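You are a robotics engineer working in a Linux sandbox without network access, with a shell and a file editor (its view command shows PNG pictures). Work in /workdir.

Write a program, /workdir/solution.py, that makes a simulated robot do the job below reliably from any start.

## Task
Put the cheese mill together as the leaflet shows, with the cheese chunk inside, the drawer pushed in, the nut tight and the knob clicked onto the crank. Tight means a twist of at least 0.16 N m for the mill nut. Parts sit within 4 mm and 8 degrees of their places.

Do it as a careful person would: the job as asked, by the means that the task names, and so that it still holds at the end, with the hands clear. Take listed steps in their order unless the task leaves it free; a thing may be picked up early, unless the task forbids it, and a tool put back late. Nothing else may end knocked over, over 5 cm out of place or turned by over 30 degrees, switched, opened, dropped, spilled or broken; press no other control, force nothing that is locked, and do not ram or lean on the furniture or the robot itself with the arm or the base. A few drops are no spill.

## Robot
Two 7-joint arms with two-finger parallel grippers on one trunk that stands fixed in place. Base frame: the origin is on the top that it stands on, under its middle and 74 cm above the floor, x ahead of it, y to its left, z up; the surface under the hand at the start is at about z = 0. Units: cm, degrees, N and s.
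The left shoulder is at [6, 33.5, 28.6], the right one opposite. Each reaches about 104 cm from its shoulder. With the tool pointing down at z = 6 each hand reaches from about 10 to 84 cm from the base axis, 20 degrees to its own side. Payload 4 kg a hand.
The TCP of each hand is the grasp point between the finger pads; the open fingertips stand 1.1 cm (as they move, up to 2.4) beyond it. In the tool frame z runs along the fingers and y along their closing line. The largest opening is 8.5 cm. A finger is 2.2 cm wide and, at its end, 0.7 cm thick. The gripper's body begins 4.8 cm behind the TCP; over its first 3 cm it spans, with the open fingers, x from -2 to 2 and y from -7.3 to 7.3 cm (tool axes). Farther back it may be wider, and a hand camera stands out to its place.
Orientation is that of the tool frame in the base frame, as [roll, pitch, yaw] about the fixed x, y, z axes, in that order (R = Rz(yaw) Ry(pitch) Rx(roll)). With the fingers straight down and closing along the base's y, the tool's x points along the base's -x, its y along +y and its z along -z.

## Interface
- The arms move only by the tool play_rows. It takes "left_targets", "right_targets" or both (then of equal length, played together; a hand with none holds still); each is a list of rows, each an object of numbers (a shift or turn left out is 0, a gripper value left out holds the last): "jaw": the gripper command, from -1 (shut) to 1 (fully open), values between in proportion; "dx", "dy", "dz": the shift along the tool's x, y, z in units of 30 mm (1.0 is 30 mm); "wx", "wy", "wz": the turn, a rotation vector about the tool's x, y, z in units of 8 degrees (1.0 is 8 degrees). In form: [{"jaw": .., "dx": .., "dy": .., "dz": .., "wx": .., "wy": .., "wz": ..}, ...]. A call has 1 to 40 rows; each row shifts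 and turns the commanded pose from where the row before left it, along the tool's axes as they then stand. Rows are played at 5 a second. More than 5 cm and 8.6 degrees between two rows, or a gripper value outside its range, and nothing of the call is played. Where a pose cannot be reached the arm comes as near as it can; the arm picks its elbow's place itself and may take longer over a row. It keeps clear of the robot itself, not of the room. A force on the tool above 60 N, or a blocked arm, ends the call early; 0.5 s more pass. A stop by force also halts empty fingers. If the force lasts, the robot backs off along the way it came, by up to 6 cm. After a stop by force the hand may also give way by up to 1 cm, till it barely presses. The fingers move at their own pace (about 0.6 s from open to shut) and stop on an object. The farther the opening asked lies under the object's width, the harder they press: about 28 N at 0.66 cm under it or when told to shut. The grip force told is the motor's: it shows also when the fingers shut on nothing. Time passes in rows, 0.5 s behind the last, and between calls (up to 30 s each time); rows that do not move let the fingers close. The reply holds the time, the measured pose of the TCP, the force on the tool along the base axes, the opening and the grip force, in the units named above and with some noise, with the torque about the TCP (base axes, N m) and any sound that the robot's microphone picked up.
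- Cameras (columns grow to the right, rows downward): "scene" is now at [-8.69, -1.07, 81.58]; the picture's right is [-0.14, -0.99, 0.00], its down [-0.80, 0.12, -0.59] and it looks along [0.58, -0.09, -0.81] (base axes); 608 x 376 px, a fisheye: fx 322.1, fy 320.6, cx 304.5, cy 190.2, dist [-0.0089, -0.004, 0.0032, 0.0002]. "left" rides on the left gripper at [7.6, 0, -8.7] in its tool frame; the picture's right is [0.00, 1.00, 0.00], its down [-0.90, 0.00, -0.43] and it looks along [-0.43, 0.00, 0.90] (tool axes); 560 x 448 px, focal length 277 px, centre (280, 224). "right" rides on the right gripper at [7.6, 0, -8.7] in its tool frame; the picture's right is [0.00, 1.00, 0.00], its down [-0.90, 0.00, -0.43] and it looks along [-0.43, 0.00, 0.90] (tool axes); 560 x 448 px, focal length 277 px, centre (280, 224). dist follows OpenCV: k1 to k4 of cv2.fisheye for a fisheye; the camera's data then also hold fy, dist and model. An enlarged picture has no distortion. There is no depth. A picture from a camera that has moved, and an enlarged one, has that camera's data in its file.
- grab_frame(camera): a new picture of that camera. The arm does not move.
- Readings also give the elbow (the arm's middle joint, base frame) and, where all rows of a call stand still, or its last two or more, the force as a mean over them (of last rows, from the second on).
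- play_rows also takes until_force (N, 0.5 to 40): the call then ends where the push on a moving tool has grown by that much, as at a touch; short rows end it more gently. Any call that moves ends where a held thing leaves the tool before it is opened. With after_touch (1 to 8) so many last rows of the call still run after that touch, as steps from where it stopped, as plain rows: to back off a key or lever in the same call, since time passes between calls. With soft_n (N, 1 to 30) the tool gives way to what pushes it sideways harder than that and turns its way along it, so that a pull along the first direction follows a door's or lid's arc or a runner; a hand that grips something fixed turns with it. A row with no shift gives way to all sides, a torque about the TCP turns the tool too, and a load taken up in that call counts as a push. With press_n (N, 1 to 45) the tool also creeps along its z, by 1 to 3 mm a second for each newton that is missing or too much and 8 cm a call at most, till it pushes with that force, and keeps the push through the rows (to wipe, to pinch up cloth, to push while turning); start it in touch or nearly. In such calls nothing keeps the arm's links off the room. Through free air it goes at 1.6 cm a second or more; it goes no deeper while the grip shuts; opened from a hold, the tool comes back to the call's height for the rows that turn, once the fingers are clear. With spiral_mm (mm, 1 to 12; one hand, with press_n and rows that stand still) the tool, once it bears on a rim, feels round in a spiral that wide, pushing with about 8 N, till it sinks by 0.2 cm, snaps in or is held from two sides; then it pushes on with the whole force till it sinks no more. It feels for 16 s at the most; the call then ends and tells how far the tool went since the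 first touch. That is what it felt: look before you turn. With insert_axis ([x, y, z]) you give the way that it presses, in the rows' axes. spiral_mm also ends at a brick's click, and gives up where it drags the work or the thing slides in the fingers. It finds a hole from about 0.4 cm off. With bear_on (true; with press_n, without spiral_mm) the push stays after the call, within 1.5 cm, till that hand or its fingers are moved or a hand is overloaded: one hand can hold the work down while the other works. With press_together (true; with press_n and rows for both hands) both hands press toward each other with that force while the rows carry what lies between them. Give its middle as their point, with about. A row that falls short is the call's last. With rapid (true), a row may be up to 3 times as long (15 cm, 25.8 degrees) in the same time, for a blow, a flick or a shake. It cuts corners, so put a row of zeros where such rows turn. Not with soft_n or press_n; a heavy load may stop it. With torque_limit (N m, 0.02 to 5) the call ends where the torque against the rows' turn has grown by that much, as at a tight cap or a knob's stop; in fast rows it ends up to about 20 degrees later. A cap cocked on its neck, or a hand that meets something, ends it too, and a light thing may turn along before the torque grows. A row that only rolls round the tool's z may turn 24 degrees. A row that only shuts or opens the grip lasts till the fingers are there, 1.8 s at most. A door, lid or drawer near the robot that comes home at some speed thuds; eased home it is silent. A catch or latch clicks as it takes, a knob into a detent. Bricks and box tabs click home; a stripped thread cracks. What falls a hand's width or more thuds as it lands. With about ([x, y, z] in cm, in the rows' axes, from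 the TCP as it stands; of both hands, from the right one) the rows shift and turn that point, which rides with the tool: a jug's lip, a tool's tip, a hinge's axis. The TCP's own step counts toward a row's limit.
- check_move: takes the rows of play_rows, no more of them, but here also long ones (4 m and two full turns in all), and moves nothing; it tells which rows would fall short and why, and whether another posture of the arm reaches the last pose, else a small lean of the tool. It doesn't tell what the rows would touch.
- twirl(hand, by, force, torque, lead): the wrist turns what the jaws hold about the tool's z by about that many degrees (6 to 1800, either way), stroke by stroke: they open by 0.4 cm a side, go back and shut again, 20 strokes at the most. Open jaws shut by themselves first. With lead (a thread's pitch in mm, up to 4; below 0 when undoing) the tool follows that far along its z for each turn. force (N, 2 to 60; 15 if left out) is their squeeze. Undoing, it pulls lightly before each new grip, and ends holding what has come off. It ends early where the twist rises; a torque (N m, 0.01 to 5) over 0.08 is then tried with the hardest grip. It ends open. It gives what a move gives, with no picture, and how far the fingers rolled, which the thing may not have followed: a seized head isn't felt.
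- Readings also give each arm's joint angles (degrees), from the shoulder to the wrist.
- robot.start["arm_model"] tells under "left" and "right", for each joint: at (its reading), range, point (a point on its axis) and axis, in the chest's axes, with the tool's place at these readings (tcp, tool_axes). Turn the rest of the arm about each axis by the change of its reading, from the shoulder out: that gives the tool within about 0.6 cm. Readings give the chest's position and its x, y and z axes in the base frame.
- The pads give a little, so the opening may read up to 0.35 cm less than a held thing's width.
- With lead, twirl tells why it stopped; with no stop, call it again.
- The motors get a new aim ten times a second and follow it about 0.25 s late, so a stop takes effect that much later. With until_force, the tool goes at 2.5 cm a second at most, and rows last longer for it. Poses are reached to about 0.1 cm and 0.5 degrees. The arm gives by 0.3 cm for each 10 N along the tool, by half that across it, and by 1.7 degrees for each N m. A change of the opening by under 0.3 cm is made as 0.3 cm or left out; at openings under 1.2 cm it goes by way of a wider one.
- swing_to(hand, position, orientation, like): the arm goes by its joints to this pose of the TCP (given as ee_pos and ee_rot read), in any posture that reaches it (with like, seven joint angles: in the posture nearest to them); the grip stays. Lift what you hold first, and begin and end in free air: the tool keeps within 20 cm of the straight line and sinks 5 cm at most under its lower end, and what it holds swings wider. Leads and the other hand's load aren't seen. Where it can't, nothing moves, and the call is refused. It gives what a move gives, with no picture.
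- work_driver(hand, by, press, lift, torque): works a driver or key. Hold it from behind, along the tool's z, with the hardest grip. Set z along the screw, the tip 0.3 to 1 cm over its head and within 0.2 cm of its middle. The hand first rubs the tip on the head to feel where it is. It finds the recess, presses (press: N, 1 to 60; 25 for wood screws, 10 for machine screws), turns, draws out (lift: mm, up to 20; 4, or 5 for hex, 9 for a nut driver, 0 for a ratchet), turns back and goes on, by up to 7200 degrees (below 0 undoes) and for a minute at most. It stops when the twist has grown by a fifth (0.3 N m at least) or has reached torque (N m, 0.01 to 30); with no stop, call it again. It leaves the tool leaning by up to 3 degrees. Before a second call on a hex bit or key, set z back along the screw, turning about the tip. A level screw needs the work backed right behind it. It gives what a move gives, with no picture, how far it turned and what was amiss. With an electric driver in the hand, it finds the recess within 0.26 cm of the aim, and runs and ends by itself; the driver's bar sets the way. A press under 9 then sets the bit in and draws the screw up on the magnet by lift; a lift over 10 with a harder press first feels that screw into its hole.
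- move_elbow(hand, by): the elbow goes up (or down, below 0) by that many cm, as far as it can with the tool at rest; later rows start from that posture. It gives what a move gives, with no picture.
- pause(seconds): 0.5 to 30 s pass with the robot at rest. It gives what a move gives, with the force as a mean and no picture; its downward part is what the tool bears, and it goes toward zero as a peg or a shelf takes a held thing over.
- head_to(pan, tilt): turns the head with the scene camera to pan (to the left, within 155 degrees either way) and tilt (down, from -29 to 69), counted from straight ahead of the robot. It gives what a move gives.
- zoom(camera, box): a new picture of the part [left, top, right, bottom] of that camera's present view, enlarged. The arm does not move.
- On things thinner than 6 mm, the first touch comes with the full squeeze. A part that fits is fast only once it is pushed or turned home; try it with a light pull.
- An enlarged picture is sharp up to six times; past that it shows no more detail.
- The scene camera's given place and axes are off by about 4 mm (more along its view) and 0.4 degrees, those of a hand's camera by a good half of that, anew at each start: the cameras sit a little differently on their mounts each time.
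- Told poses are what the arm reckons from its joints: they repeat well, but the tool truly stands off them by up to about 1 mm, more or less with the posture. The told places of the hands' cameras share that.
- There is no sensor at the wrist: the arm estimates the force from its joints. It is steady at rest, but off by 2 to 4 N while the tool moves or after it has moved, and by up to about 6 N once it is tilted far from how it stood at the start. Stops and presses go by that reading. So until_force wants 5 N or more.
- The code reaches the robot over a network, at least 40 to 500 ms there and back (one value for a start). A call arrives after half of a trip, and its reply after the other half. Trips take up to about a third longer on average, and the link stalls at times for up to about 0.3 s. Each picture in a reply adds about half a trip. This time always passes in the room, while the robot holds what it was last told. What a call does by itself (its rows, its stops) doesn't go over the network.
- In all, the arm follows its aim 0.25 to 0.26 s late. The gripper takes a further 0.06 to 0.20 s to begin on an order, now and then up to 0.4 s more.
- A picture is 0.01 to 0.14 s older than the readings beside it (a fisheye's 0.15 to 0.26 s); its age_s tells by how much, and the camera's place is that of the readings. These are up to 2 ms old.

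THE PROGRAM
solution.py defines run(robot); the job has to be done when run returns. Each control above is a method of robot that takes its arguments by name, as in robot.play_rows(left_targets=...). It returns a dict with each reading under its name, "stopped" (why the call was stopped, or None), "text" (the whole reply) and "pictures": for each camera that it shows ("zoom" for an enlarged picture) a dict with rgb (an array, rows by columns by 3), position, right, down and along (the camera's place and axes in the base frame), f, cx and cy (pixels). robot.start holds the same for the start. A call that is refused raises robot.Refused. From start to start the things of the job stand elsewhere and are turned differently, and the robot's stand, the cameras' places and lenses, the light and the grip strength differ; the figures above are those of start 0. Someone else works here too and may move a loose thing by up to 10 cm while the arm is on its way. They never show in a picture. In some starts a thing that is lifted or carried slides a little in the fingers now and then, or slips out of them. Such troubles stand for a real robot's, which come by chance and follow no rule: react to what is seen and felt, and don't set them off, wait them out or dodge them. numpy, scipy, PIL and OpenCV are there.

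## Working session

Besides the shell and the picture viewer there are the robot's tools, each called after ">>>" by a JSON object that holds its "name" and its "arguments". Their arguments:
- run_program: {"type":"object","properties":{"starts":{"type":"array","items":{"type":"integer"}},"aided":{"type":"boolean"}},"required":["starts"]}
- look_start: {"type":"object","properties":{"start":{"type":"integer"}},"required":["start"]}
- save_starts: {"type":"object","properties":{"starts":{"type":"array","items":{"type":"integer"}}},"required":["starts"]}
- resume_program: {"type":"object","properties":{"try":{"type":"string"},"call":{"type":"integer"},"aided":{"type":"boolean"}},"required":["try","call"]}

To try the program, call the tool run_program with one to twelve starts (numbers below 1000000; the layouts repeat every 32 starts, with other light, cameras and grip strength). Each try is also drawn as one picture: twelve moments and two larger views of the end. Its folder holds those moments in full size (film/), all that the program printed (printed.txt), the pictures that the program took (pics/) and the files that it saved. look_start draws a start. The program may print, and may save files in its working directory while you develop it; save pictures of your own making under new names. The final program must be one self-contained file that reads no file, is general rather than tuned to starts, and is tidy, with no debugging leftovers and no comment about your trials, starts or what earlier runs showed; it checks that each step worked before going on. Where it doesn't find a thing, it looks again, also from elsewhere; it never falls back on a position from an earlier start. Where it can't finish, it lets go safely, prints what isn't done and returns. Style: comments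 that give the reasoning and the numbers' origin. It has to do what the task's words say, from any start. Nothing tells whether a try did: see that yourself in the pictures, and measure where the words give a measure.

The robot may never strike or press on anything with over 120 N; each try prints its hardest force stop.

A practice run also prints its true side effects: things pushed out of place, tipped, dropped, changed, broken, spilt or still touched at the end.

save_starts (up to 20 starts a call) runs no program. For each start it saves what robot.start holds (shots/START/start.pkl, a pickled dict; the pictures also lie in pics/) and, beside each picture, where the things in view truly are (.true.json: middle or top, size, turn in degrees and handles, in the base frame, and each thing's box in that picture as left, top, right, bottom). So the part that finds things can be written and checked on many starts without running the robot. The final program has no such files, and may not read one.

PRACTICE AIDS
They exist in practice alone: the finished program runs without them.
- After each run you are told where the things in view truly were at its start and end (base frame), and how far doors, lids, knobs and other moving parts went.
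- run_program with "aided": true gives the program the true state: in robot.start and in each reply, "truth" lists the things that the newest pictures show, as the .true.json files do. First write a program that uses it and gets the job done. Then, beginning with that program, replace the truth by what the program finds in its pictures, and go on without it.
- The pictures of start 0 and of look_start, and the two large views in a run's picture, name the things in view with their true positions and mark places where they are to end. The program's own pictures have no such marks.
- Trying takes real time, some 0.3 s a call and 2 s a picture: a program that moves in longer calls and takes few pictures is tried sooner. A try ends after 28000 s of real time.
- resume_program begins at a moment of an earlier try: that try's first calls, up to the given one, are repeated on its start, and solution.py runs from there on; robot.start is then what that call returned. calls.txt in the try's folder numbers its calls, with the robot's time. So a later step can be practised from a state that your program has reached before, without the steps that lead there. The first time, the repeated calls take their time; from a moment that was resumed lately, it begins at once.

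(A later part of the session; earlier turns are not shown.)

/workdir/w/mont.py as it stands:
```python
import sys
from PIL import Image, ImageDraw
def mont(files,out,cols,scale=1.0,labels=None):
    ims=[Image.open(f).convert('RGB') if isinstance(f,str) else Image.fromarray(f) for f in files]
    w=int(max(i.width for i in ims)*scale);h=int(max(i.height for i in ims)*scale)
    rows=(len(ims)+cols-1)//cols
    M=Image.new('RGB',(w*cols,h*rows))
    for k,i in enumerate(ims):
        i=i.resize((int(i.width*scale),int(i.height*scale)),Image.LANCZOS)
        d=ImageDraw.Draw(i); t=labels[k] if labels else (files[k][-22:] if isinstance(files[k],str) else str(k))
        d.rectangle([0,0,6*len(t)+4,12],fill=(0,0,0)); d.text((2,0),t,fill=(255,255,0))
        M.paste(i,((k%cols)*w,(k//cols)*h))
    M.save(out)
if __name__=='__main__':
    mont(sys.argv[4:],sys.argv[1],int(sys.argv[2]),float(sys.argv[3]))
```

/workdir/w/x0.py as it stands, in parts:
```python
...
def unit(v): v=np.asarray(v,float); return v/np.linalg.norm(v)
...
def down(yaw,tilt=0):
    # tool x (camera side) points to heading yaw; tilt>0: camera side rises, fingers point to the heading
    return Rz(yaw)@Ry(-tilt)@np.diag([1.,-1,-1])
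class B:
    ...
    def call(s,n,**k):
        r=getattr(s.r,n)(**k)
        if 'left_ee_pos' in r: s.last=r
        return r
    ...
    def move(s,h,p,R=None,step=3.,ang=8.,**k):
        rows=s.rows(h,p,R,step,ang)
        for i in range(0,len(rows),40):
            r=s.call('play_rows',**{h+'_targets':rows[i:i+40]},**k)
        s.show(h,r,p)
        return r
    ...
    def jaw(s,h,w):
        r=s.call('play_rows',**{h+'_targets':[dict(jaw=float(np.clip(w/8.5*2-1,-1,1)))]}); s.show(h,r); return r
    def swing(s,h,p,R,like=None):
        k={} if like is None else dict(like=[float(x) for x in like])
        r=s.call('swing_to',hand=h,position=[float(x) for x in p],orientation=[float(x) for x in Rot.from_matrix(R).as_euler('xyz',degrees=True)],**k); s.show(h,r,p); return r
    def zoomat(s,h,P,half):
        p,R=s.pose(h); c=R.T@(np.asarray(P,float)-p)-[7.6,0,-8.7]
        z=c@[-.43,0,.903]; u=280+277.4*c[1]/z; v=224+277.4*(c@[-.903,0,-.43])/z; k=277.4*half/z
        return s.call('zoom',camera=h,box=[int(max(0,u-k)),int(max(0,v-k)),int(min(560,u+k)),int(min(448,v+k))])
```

View /workdir/w/m1.png

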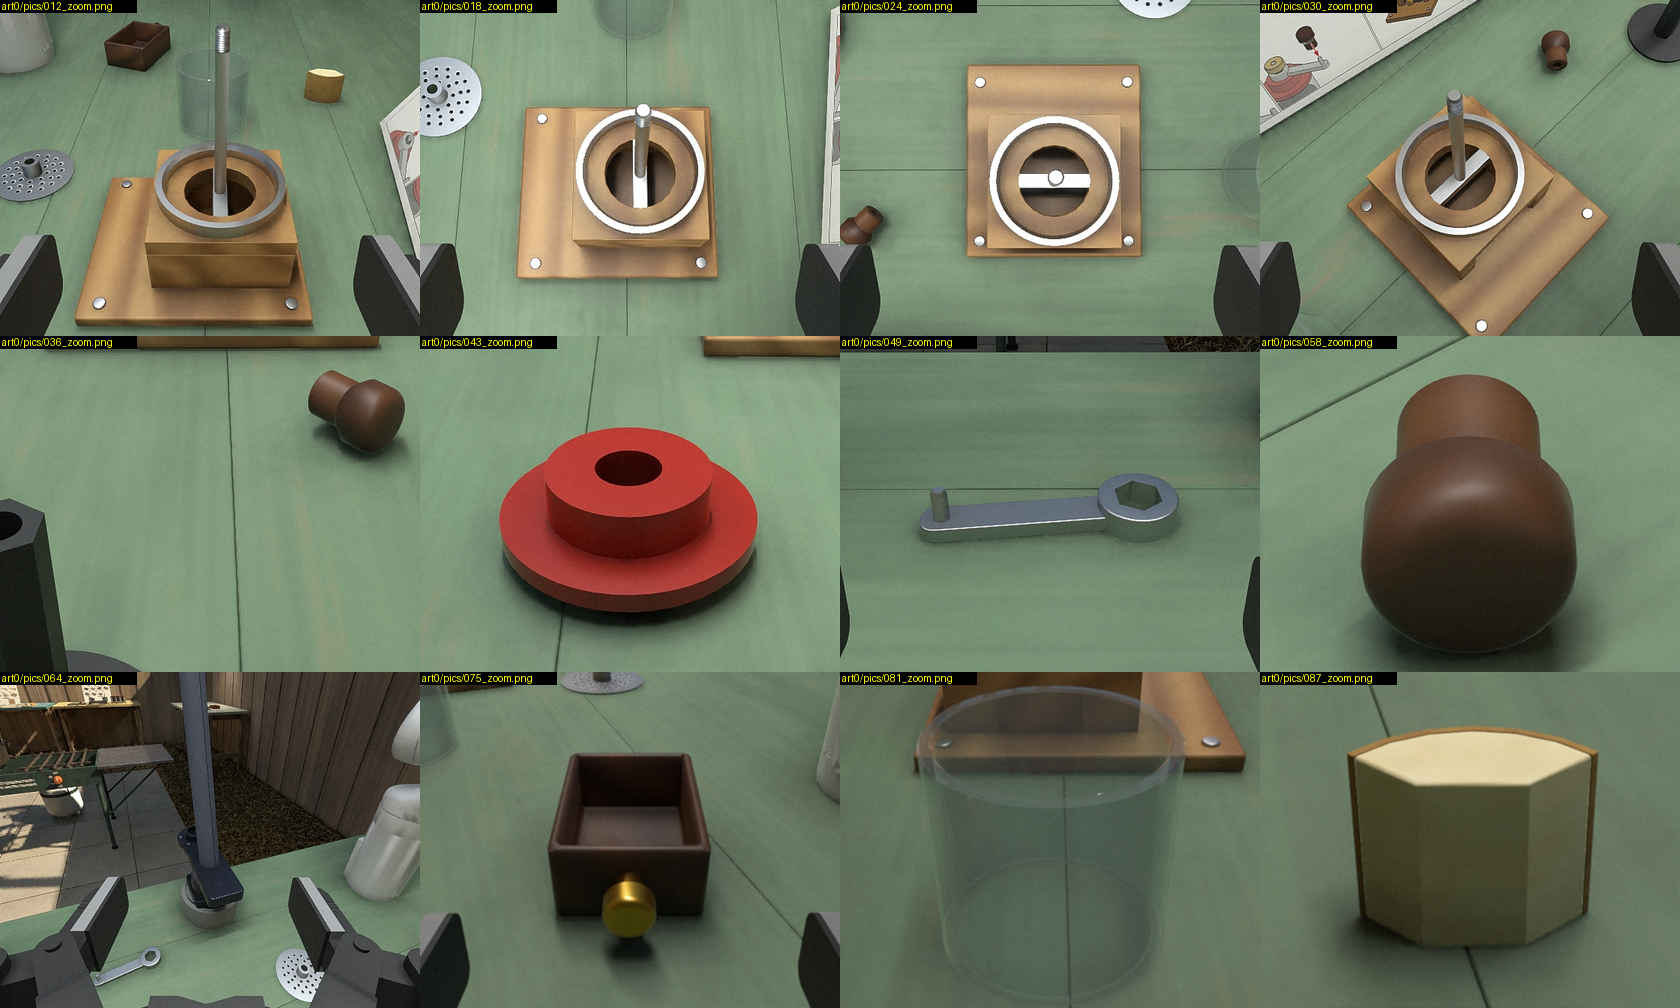

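View /workdir/runs/005_start0/film.png

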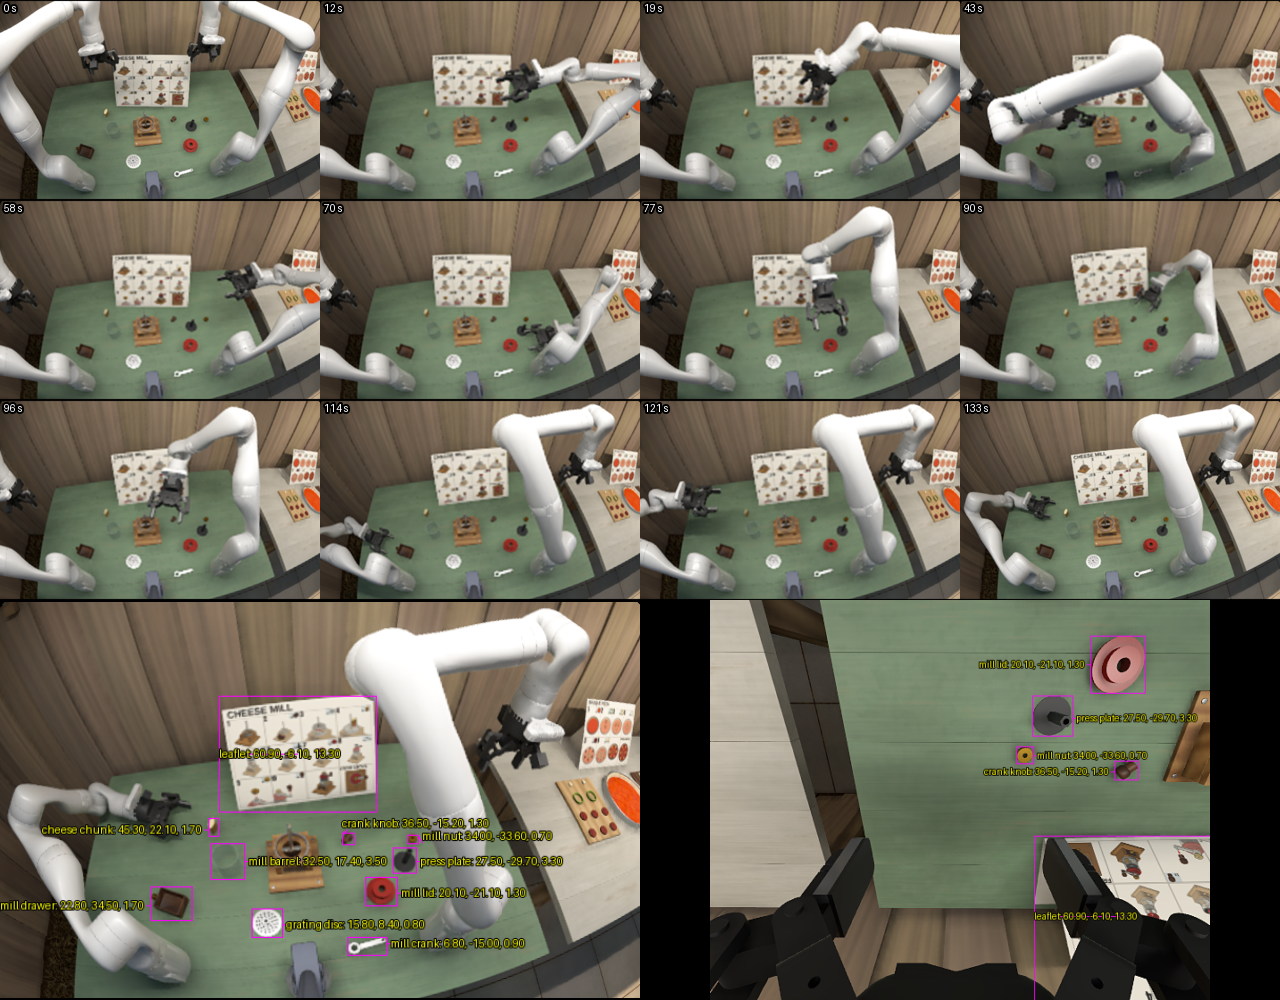

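```bash
cd /workdir
cat > w/meas.py <<'E'
import json,numpy as np,cv2
from PIL import Image
from scipy.optimize import least_squares
from scipy.ndimage import map_coordinates,gaussian_filter
np.set_printoptions(precision=3,suppress=True,linewidth=160)
class V:
    def __init__(s,f):
        d=json.load(open(f+'.json')); s.rgb=np.array(Image.open(f+'.png').convert('RGB')); s.d=d
        s.c=np.array(d['position']); s.R=np.array([d['right'],d['down'],d['along']]); s.f=d['f']; s.pp=np.array([d['cx'],d['cy']])
        s.g=gaussian_filter(s.rgb.astype(float),(1,1,0))
    def proj(s,P):
        q=(np.asarray(P,float)-s.c)@s.R.T; return s.pp+s.f*q[...,:2]/q[...,2:]-.5
    def ray(s,uv):
        d=np.r_[(np.array(uv)+.5-s.pp)/s.f,1]@s.R; return d/np.linalg.norm(d)
    def at(s,uv,z):
        d=s.ray(uv); return s.c+d*(z-s.c[2])/d[2]
def tri(obs):
    A=0;b=0
    for v,uv in obs:
        d=v.ray(uv); M=np.eye(3)-np.outer(d,d); A=A+M; b=b+M@v.c
    P=np.linalg.solve(A,b); return P,[np.round(np.linalg.norm(v.proj(P)-uv),1) for v,uv in obs]
def circ(c,r,z,a0=0,a1=360,n=60):
    a=np.radians(np.linspace(a0,a1,n)); return np.c_[c[0]+r*np.cos(a),c[1]+r*np.sin(a),np.full(n,z)]
def poly(pts,n=14,close=True):
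    pts=np.array(pts,float); q=np.roll(pts,-1,0); k=len(pts) if close else len(pts)-1
    return [np.linspace(pts[i],q[i],n+2)[1:-1] for i in range(k)]
def fit(views,model,p,reach=(10,6,4,3,2)):
    p=np.array(p,float)
    for r in reach:
        obs=[]
        for v in views:
            cs=model(p,v); uv=np.vstack([v.proj(c) for c in cs]); t=np.vstack([np.gradient(v.proj(c),axis=0) for c in cs])
            n=np.c_[-t[:,1],t[:,0]]/np.linalg.norm(t,axis=1)[:,None]; s=np.arange(-r,r+.01,.25)
            q=uv[:,None]+s[None,:,None]*n[:,None]
            I=np.stack([map_coordinates(v.g[...,k],[q[...,1],q[...,0]],order=3,mode='nearest') for k in range(3)],-1)
            G=np.linalg.norm(np.gradient(I,axis=1),axis=-1)*np.exp(-.5*(s/r)**2); k=G.argmax(1)
            obs.append((uv+s[k][:,None]*n,n,np.minimum(1,G.max(1)/.8)*(k>0)*(k<len(s)-1)))
        def res(p): return np.concatenate([w*((np.vstack([v.proj(c) for c in model(p,v)])-e)*n).sum(1) for v,(e,n,w) in zip(views,obs)])
        o=least_squares(res,p,loss='cauchy',f_scale=max(.5,r/5)); p=o.x
    return p,np.median(np.abs(o.fun))
def draw(v,cs,k=1):
    im=cv2.resize(v.rgb,None,fx=k,fy=k,interpolation=cv2.INTER_CUBIC)
    for c in cs:
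        for u in v.proj(c): cv2.circle(im,tuple(int(round(x)) for x in (u+.5)*k-.5),1,(0,255,255),-1)
    return im
def azi(v,c): return np.degrees(np.arctan2(v.c[1]-c[1],v.c[0]-c[0]))
E
cat > w/t1.py <<'E'
import sys; sys.path.insert(0,'w')
from meas import *
from mont import mont
D='runs/005_start0/pics/'
v=[V(D+f'{i:03d}_zoom') for i in (12,18,24,30)]
def m(k,x,y): return (v[k],((x-420*k)/.75,y/.75))
print('top',tri([m(0,223,26),m(1,643,110),m(2,1056,177),m(3,1455,95)]))
print('foot',tri([m(0,220,192),m(1,640,175),m(3,1460,178)]))
print('screw near right',tri([m(0,99,302),m(1,535,263),m(2,980,82),m(3,1587,213)]))
print('screw near left',tri([m(0,126,184),m(1,542,118),m(2,1127,81),m(3,1481,325)]))
print('screw far right',tri([m(0,291,303),m(1,701,262),m(2,979,240)]))
print('box corner',tri([m(0,146,242),m(1,572,240),m(2,987,115),m(3,1553,175)]))
print('box corner2',tri([m(0,297,242),m(1,709,240),m(2,987,248)]))
print('plate corner',tri([m(0,75,320),m(1,517,277),m(2,968,66),m(3,1608,216)]))
E
python3 w/t1.py
```

```text
top (array([32.971, -0.021, 17.38 ]), [np.float64(0.2), np.float64(1.6), np.float64(1.2), np.float64(0.7)])
foot (array([32.954, -0.013,  5.473]), [np.float64(1.9), np.float64(3.1), np.float64(2.0)])
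screw near right (array([24.999, -5.891,  1.123]), [np.float64(1.0), np.float64(1.6), np.float64(1.1), np.float64(1.0)])
screw near left (array([24.982,  5.875,  1.021]), [np.float64(0.6), np.float64(0.5), np.float64(0.1), np.float64(1.0)])
screw far right (array([37.62 , -5.941,  1.179]), [np.float64(0.3), np.float64(0.3), np.float64(0.4)])
box corner (array([28.371, -4.693,  5.742]), [np.float64(1.1), np.float64(2.2), np.float64(1.0), np.float64(1.8)])
box corner2 (array([37.613, -4.75 ,  5.848]), [np.float64(1.0), np.float64(1.8), np.float64(1.8)])
plate corner (array([23.631, -6.949,  0.788]), [np.float64(1.0), np.float64(1.4), np.float64(1.0), np.float64(1.0)])
```

```bash
cd /workdir; cat > w/t2.py <<'E'
import sys; sys.path.insert(0,'w')
from meas import *
from mont import mont
D='runs/005_start0/pics/'; E='runs/004_start0/pics/'
out=[]
def run(name,views,model,p,show=(0,),**k):
    p,r=fit(views,model,p,**k); print(name,p,round(r,2))
    for i in show: out.append(draw(views[i],model(p,views[i]),1))
    return p
def fr(x,y,a):
    c,s=np.cos(np.radians(a)),np.sin(np.radians(a)); return lambda P: np.asarray(P)@np.array([[c,s,0],[-s,c,0],[0,0,1]])+[x,y,0]
v=[V(D+f'{i:03d}_zoom') for i in (12,18,24,30)]
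def base(p,v):
    x,y,a,ro,ri,zr,bx,by,zb,px0,px1,py,zp,rs,zs=p; T=fr(x,y,a); az=azi(v,(x,y))
    c=[circ((x,y),ro,zr),circ((x,y),ri,zr),circ((x,y),rs,zs,n=20)]
    c+=[T(l) for l in poly([[bx,by,zb],[-bx,by,zb],[-bx,-by,zb],[bx,-by,zb]])]
    c+=[T(l) for l in poly([[px0,py,zp],[px1,py,zp],[px1,-py,zp],[px0,-py,zp]])]
    return c
run('base x,y,a,ro,ri,zr,bx,by,zb,px0,px1,py,zp,rs,zs',v,base,[32.97,0,180,4.35,3.9,6.6,4.65,4.7,5.8,9.3,-6,7,.8,.35,17.4],show=(0,3),reach=(6,4,3,2))
v=[V(E+'040_zoom'),V(D+'043_zoom')]
def lid(p,v):
    x,y,r0,z0,r1,z1,rh,zb=p; az=azi(v,(x,y))
    return [circ((x,y),r0,z0,az-120,az+120),circ((x,y),r1,z1),circ((x,y),rh,z1),circ((x,y),r0,zb,az-60,az+60)]
run('lid x,y,r0,z0,r1,z1,rh,zb',v,lid,[20.1,-21.1,3.8,1,2.3,2.6,.9,.4],show=(1,),reach=(14,10,6,4,3,2))
def hexa(r,z,a): return [[r*np.cos(np.radians(a+60*k)),r*np.sin(np.radians(a+60*k)),z] for k in range(6)]
v=[V(E+'045_zoom'),V(D+'049_zoom')]
def crank(p,v):
    x,y,a,r,z,rh,ah,L,zp,rp,w,za=p; T=fr(x,y,a); az=azi(v,(x,y))
    return [circ((x,y),r,z)]+[T(l) for l in poly(hexa(rh,z,ah),6)]+[T(circ((L,0),rp,zp,n=16))]+[T(np.linspace([2,s*w,za],[6,s*w,za],20)) for s in (1,-1)]
run('crank x,y,a,r,z,rh,ah,L,zp,rp,w,za',v,crank,[6.5,-11.9,-84,1.55,.8,.95,30,7.2,1.9,.25,.62,.45],show=(0,1))
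v=[V(E+'020_zoom')]
def disc(p,v):
    x,y,z0,r1,rh=p
    return [circ((x,y),3.7,z0),circ((x,y),r1,1.6),circ((x,y),rh,1.6)]
run('disc x,y,z0,r1,rh',v,disc,[15.8,8.4,.2,.8,.45])
v=[V(E+'031_zoom')]
def plate(p,v):
    x,y,a,z0,r1,rh=p; T=fr(x,y,a)
    return [circ((x,y),3.15,z0,60,300),circ((x,y),rh,6.6)]+[T(l) for l in poly(hexa(r1,6.6,0),8)]
run('plate x,y,a,z0,r1,rh',v,plate,[31.2,-24.2,-93,.4,.87,.45])
v=[V(E+'026_zoom')]
def nut(p,v):
    x,y,r,rh=p; return [circ((x,y),r,1.4),circ((x,y),rh,1.4)]
run('nut x,y,r,rh',v,nut,[34,-33.6,1.45,.45],reach=(20,14,8,5))
v=[V(E+'010_zoom'),V(D+'081_zoom')]
def bar(p,v):
    x,y,r,ri,z=p; return [circ((x,y),r,z),circ((x,y),ri,z),circ((x,y),r,0),circ((x,y),ri,0)]
run('barrel x,y,r,ri,z',v,bar,[32.5,17.4,3.7,3.4,7],show=(0,1))
v=[V(E+'015_zoom'),V(D+'075_zoom')]
def dr(p,v):
    x,y,a,l,w,z,t,kx,kz,kr=p; T=fr(x,y,a); u=np.linspace(0,6.28,30)
    return [T(q) for q in poly([[l,w,z],[-l,w,z],[-l,-w,z],[l,-w,z]])+poly([[l-t,w-t,z],[t-l,w-t,z],[t-l,t-w,z],[l-t,t-w,z]])]+[T(np.c_[np.full(30,kx),kr*np.cos(u),kz+kr*np.sin(u)])]
run('drawer x,y,a,l,w,z,t,kx,kz,kr',v,dr,[22.45,33.6,69,4,2.9,3.2,.5,6,1.65,.8],show=(0,1),reach=(6,4,3,2))
mont(out,'w/m1.png',4,.75)
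E
python3 w/t2.py
```

```text
base x,y,a,ro,ri,zr,bx,by,zb,px0,px1,py,zp,rs,zs [ 32.972  -0.014 179.953   4.393   3.949   6.766   4.66    4.681   5.739   9.364  -5.946   6.909   0.84    0.336  17.317] 0.49
lid x,y,r0,z0,r1,z1,rh,zb [ 20.044 -21.237   3.742   1.264   2.37    2.661   0.946   0.673] 0.44
crank x,y,a,r,z,rh,ah,L,zp,rp,w,za [  6.466 -11.837 -83.692   1.409   1.057   0.906  29.986   7.139   1.901   0.196   0.664   0.623] 0.19
disc x,y,z0,r1,rh [15.816  8.406  0.15   0.797  0.446] 0.2
plate x,y,a,z0,r1,rh [ 31.241 -24.254 -92.43    0.36    0.861   0.447] 0.21
nut x,y,r,rh [ 33.954 -33.708   1.315   0.432] 0.53
barrel x,y,r,ri,z [32.49  17.396  3.692  3.287  6.944] 0.4
drawer x,y,a,l,w,z,t,kx,kz,kr [22.466 33.545 69.373  3.914  2.793  3.312  0.247  5.954  1.791  0.723] 0.35
```

View /workdir/w/m1.png

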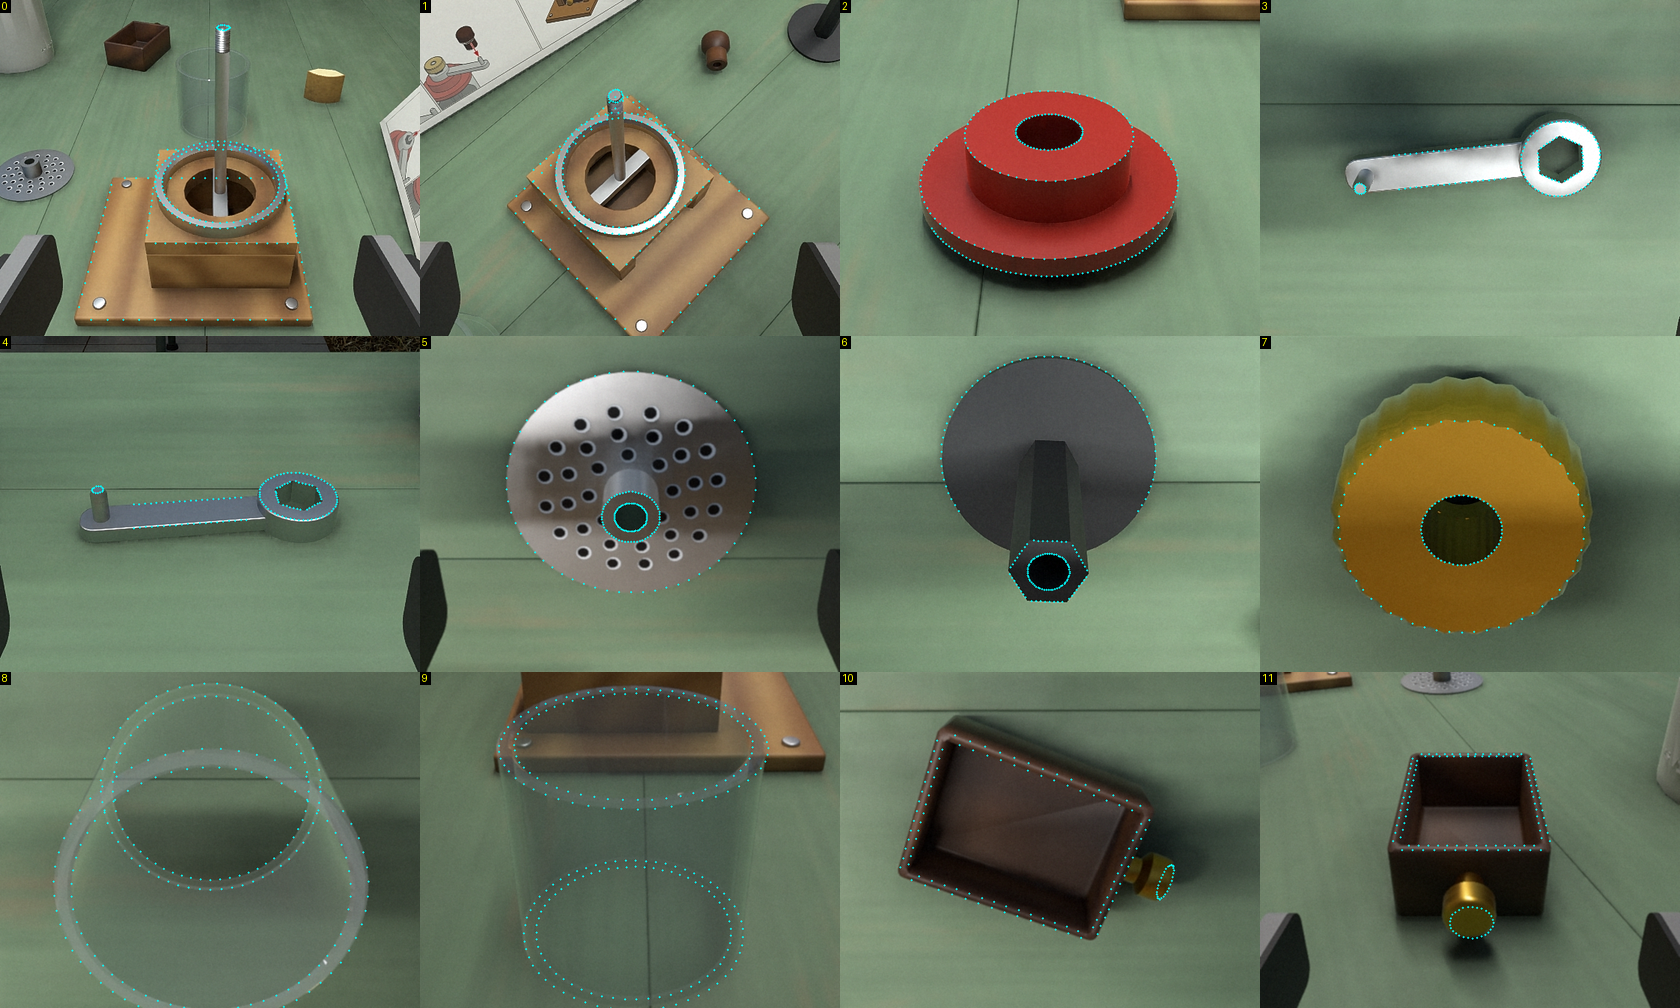

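```bash
cd /workdir
cat > solution.py <<'E'
import sys; sys.path.insert(0,'/workdir/w')
from x0 import *
from kin import Kin
def run(robot):
    b=B(robot); T={t['name'].split()[-1]:t for t in robot.start['truth']}
    def zs(P,half):
        c=b.call('grab_frame',camera='scene')['pictures']['scene'] if not hasattr(b,'sc') else b.sc; b.sc=c
        q=np.array([c['right'],c['down'],c['along']])@(np.array(P)-c['position']); th=np.arctan2(np.hypot(*q[:2]),q[2]); u=np.array([c['cx'],c['cy']])+c['f']*th*unit(q[:2]); k=c['f']*half/np.linalg.norm(q)
        return b.call('zoom',camera='scene',box=[int(u[0]-k),int(u[1]-k),int(u[0]+k),int(u[1]+k)])
    if T['leaflet']['centre'][1]>-20:
        # gripper seen from the side and front by the other hand
        b.move('left',[30,30,45],down(180)); b.move('right',[30,-25,42],down(150))
        b.swing('right',[28,-12,38],down(90,90)); b.move('left',[28,16,32],down(180))
        for w in (8.5,4.2,1.6):
            b.jaw('left',w); b.zoomat('right',[28,16,40],12)
        b.move('left',[28,16,32],down(270))
        for w in (8.5,7.4,4.2,1.6):
            b.jaw('left',w); b.zoomat('right',[28,16,38],11)
        b.call('grab_frame',camera='right')
        b.jaw('left',8.5); b.move('left',[25,33.5,62],down(180))
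        b.move('right',[33,-9,30],down(90,90)); b.move('right',[33,-7,15.5],down(90,90)); b.zoomat('right',[33,0,16.5],1.6); b.zoomat('right',[33,0,12],8)
        b.move('right',[33,-9,35],down(90,90)); b.swing('right',[25,-33.5,50],down(180))
        b.move('right',[25,-33.5,62],down(180))
        b.call('head_to',pan=0,tilt=60); zs([33,0,3],9); zs([57,-6,13],28); zs([5,0,3],14)
    else:
        for h,s in (('left',1),('right',-1)): b.move(h,[25,33.5*s,62],down(180))
        b.call('head_to',pan=-15,tilt=50); b.call('grab_frame',camera='scene'); zs([60,-31,13],28)
        b.call('grab_frame',camera='right')
        b.call('head_to',pan=-90,tilt=50); b.call('grab_frame',camera='scene')
        b.call('head_to',pan=-150,tilt=50); b.call('grab_frame',camera='scene')
E
```

```text
(no output)
```

>>> {"name": "run_program", "arguments": {"starts": [0,9], "aided": true}}

```text
start 0: the program ran to its end; ended at 40 s after 34 calls; force stops 0; side effects: none; picture: runs/006_start0/film.png
truly, at the start (base frame, cm): mill drawer middle [22.8, 34.5, 1.7], turned 159.0 degrees; grating disc middle [15.8, 8.4, 0.8], turned -26.0 degrees; cheese chunk middle [45.3, 22.1, 1.7], turned -104.0 degrees; mill barrel middle [32.5, 17.4, 3.5], turned -119.0 degrees; press plate middle [31.2, -24.2, 3.3], turned -63.0 degrees; mill lid middle [20.1, -21.1, 1.3], turned 32.0 degrees; mill crank middle [6.8, -15.0, 0.9], turned -84.0 degrees; crank knob middle [36.5, -15.2, 1.3], turned -46.0 degrees; mill nut middle [34.0, -33.6, 0.7], turned 7.0 degrees; leaflet middle [56.8, -5.8, 13.3], turned -98.0 degrees
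truly, at the end (base frame, cm): mill drawer middle [22.8, 34.5, 1.7], turned 159.0 degrees; grating disc middle [15.8, 8.4, 0.8], turned -26.0 degrees; cheese chunk middle [45.3, 22.1, 1.7], turned -104.0 degrees; mill barrel middle [32.5, 17.4, 3.5], turned -119.0 degrees; press plate middle [31.2, -24.2, 3.3], turned -63.0 degrees; mill lid middle [20.1, -21.1, 1.3], turned 32.0 degrees; mill crank middle [6.8, -15.0, 0.9], turned -84.0 degrees; crank knob middle [36.5, -15.2, 1.3], turned -46.0 degrees; mill nut middle [34.0, -33.6, 0.7], turned 7.0 degrees
5.95, 32.06] [179.9, -0.1, -180.0] q [7.7, -3.3, -27.7, 106.8, -1.6, 76.2, 145.0] F [0.7, 2.1, -0.7] open 8.53 0.1 None
left t 11.2 want None at [27.99, 15.99, 32.08] [180.0, 0.0, -180.0] q [7.7, -3.4, -27.6, 106.9, -1.6, 76.2, 145.1] F [0.7, 2.1, -0.7] open 8.53 0.1 None
left t 12.5 want None at [27.99, 16.0, 32.08] [180.0, 0.0, -180.0] q [7.7, -3.4, -27.6, 106.8, -1.6, 76.2, 145.1] F [0.6, 2.1, -0.8] open 4.21 0.2 None
left t 13.6 want None at [27.99, 15.99, 32.08] [180.0, 0.0, -180.0] q [7.7, -3.4, -27.6, 106.9, -1.6, 76.2, 145.1] F [0.6, 2.2, -0.7] open 1.59 0.0 None
left t 16.9 want [28 16 32] at [28.05, 16.0, 31.92] [180.0, -0.2, -90.0] q [4.3, -3.4, -30.5, 107.0, -2.0, 75.8, 55.9] F [0.5, 0.8, -1.1] open 1.59 0.0 None
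left t 18.2 want None at [28.03, 15.96, 31.91] [-180.0, 0.0, -89.9] q [4.4, -3.3, -30.6, 107.0, -1.8, 75.8, 55.4] F [0.8, 1.2, 0.6] open 8.53 0.1 None
left t 19.3 want None at [28.04, 15.96, 31.92] [-180.0, 0.0, -89.9] q [4.4, -3.3, -30.6, 107.0, -1.8, 75.8, 55.4] F [0.7, 1.2, 0.7] open 7.45 0.0 None
left t 20.6 want None at [28.04, 15.96, 31.92] [-180.0, 0.0, -89.9] q [4.4, -3.3, -30.6, 107.0, -1.8, 75.8, 55.4] F [0.8, 1.2, 0.6] open 4.24 0.1 None
left t 21.7 want None at [28.04, 15.96, 31.92] [-180.0, 0.0, -89.9] q [4.4, -3.3, -30.6, 107.0, -1.8, 75.8, 55.4] F [0.7, 1.2, 0.7] open 1.65 0.0 None
left t 23.3 want None at [28.04, 15.96, 31.91] [-180.0, 0.0, -89.9] q [4.4, -3.3, -30.6, 107.0, -1.8, 75.8, 55.3] F [0.8, 1.2, 0.6] open 8.48 0.1 None
left t 25.7 want [25.  33.5 62. ] at [25.86, 28.66, 53.61] [-179.9, 0.1, -155.4] q [12.8, -10.4, 0.6, 72.8, 0.0, 117.5, 143.3] F [-0.6, 1.6, 2.2] open 8.48 0.1 None
right t 27.2 want [33 -9 30] at [33.0, -8.96, 29.99] [-1.6, -90.0, -88.4] q [-60.6, 77.0, -78.4, 137.0, -49.0, 22.9, 140.7] F [-2.4, -3.5, 1.4] open 8.53 0.1 None
right t 28.8 want [33.  -7.  15.5] at [32.98, -7.01, 15.44] [2.2, -89.8, -92.3] q [-56.4, 98.8, -60.6, 132.5, -34.9, 16.9, 152.9] F [-0.2, -3.3, 3.4] open 8.53 0.1 None
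right t 30.9 want [33 -9 35] at [32.98, -8.94, 35.13] [-172.8, -89.4, 82.9] q [-62.9, 69.6, -86.6, 135.5, -49.8, 25.3, 130.4] F [-1.6, -5.4, 2.2] open 8.53 0.0 None
right t 36.3 want [ 25.  -33.5  50. ] at [25.0, -33.51, 50.06] [180.0, 0.0, -179.8] q [-97.8, 24.7, -137.4, 81.4, 18.4, 116.1, 146.1] F [-0.1, 1.7, -0.5] open 8.53 0.0 None
right t 38.7 want [ 25.  -33.5  62. ] at [25.05, -33.47, 53.33] [-180.0, 0.2, 179.8] q [-147.9, 13.0, -154.9, 74.1, 6.2, 117.4, 175.2] F [-0.2, -0.1, -1.3] open 8.53 0.0 None

start 9: the program ran to its end; ended at 14 s after 11 calls; force stops 0; side effects: none; picture: runs/006_start9/film.png
truly, at the start (base frame, cm): mill drawer middle [49.0, 16.2, 1.7], turned 90.0 degrees; grating disc middle [64.5, 16.8, 0.8], turned -27.0 degrees; cheese chunk middle [81.6, 2.1, 1.7], turned 116.0 degrees; mill barrel middle [90.8, 0.5, 3.5], turned 103.0 degrees; press plate middle [42.9, -15.6, 3.3], turned -11.0 degrees; mill lid middle [68.3, -13.9, 1.3], turned -13.0 degrees; mill crank middle [28.1, 11.5, 0.9], turned -3.0 degrees; crank knob middle [41.6, 24.9, 1.3], turned -2.0 degrees; mill nut middle [38.2, 2.0, 0.7], turned -41.0 degrees; leaflet middle [60.0, -30.9, 13.3], turned 180.0 degrees
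truly, at the end (base frame, cm): mill drawer middle [49.0, 16.2, 1.7], turned 90.0 degrees; grating disc middle [64.5, 16.8, 0.8], turned -27.0 degrees; cheese chunk middle [81.6, 2.1, 1.7], turned 116.0 degrees; mill barrel middle [90.8, 0.5, 3.5], turned 103.0 degrees; press plate middle [42.9, -15.6, 3.3], turned -11.0 degrees; mill lid middle [68.3, -13.9, 1.3], turned -13.0 degrees; mill crank middle [28.1, 11.5, 0.9], turned -3.0 degrees; crank knob middle [41.6, 24.9, 1.3], turned -2.0 degrees; mill nut middle [38.2, 2.0, 0.7], turned -41.0 degrees
left t 2.8 want [25.  33.5 62. ] at [29.97, 29.1, 54.05] [-179.9, 0.1, 180.0] q [-23.0, -5.0, -26.5, 66.9, -2.6, 117.4, 175.4] F [0.2, 0.6, 0.7] open 8.52 0.1 None
right t 5.3 want [ 25.  -33.5  62. ] at [30.46, -28.85, 54.09] [179.9, 0.2, -180.0] q [-32.0, -4.4, -35.1, 66.0, -2.9, 117.4, 175.6] F [-0.4, -0.1, 0.6] open 8.52 0.1 None
```

```bash
cd /workdir; ls runs/006_start0/pics runs/006_start9/pics | grep png | tr '\n' ' '; python3 w/mont.py w/m1.png 4 0.8 $(ls runs/006_start0/pics/*zoom.png | head -8)
python3 w/mont.py w/m2.png 4 0.75 $(ls runs/006_start0/pics/*zoom.png | tail -4) $(ls runs/006_start9/pics/*.png | grep -v "000_\|right")
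```

```text
000_left.png 000_right.png 000_scene.png 007_zoom.png 009_zoom.png 012_zoom.png 015_zoom.png 018_zoom.png 020_zoom.png 022_zoom.png 023_right.png 029_zoom.png 030_zoom.png 037_scene.png 038_zoom.png 039_zoom.png 040_zoom.png 000_left.png 000_right.png 000_scene.png 005_scene.png 006_scene.png 007_zoom.png 008_right.png 010_scene.png 012_scene.png 
```

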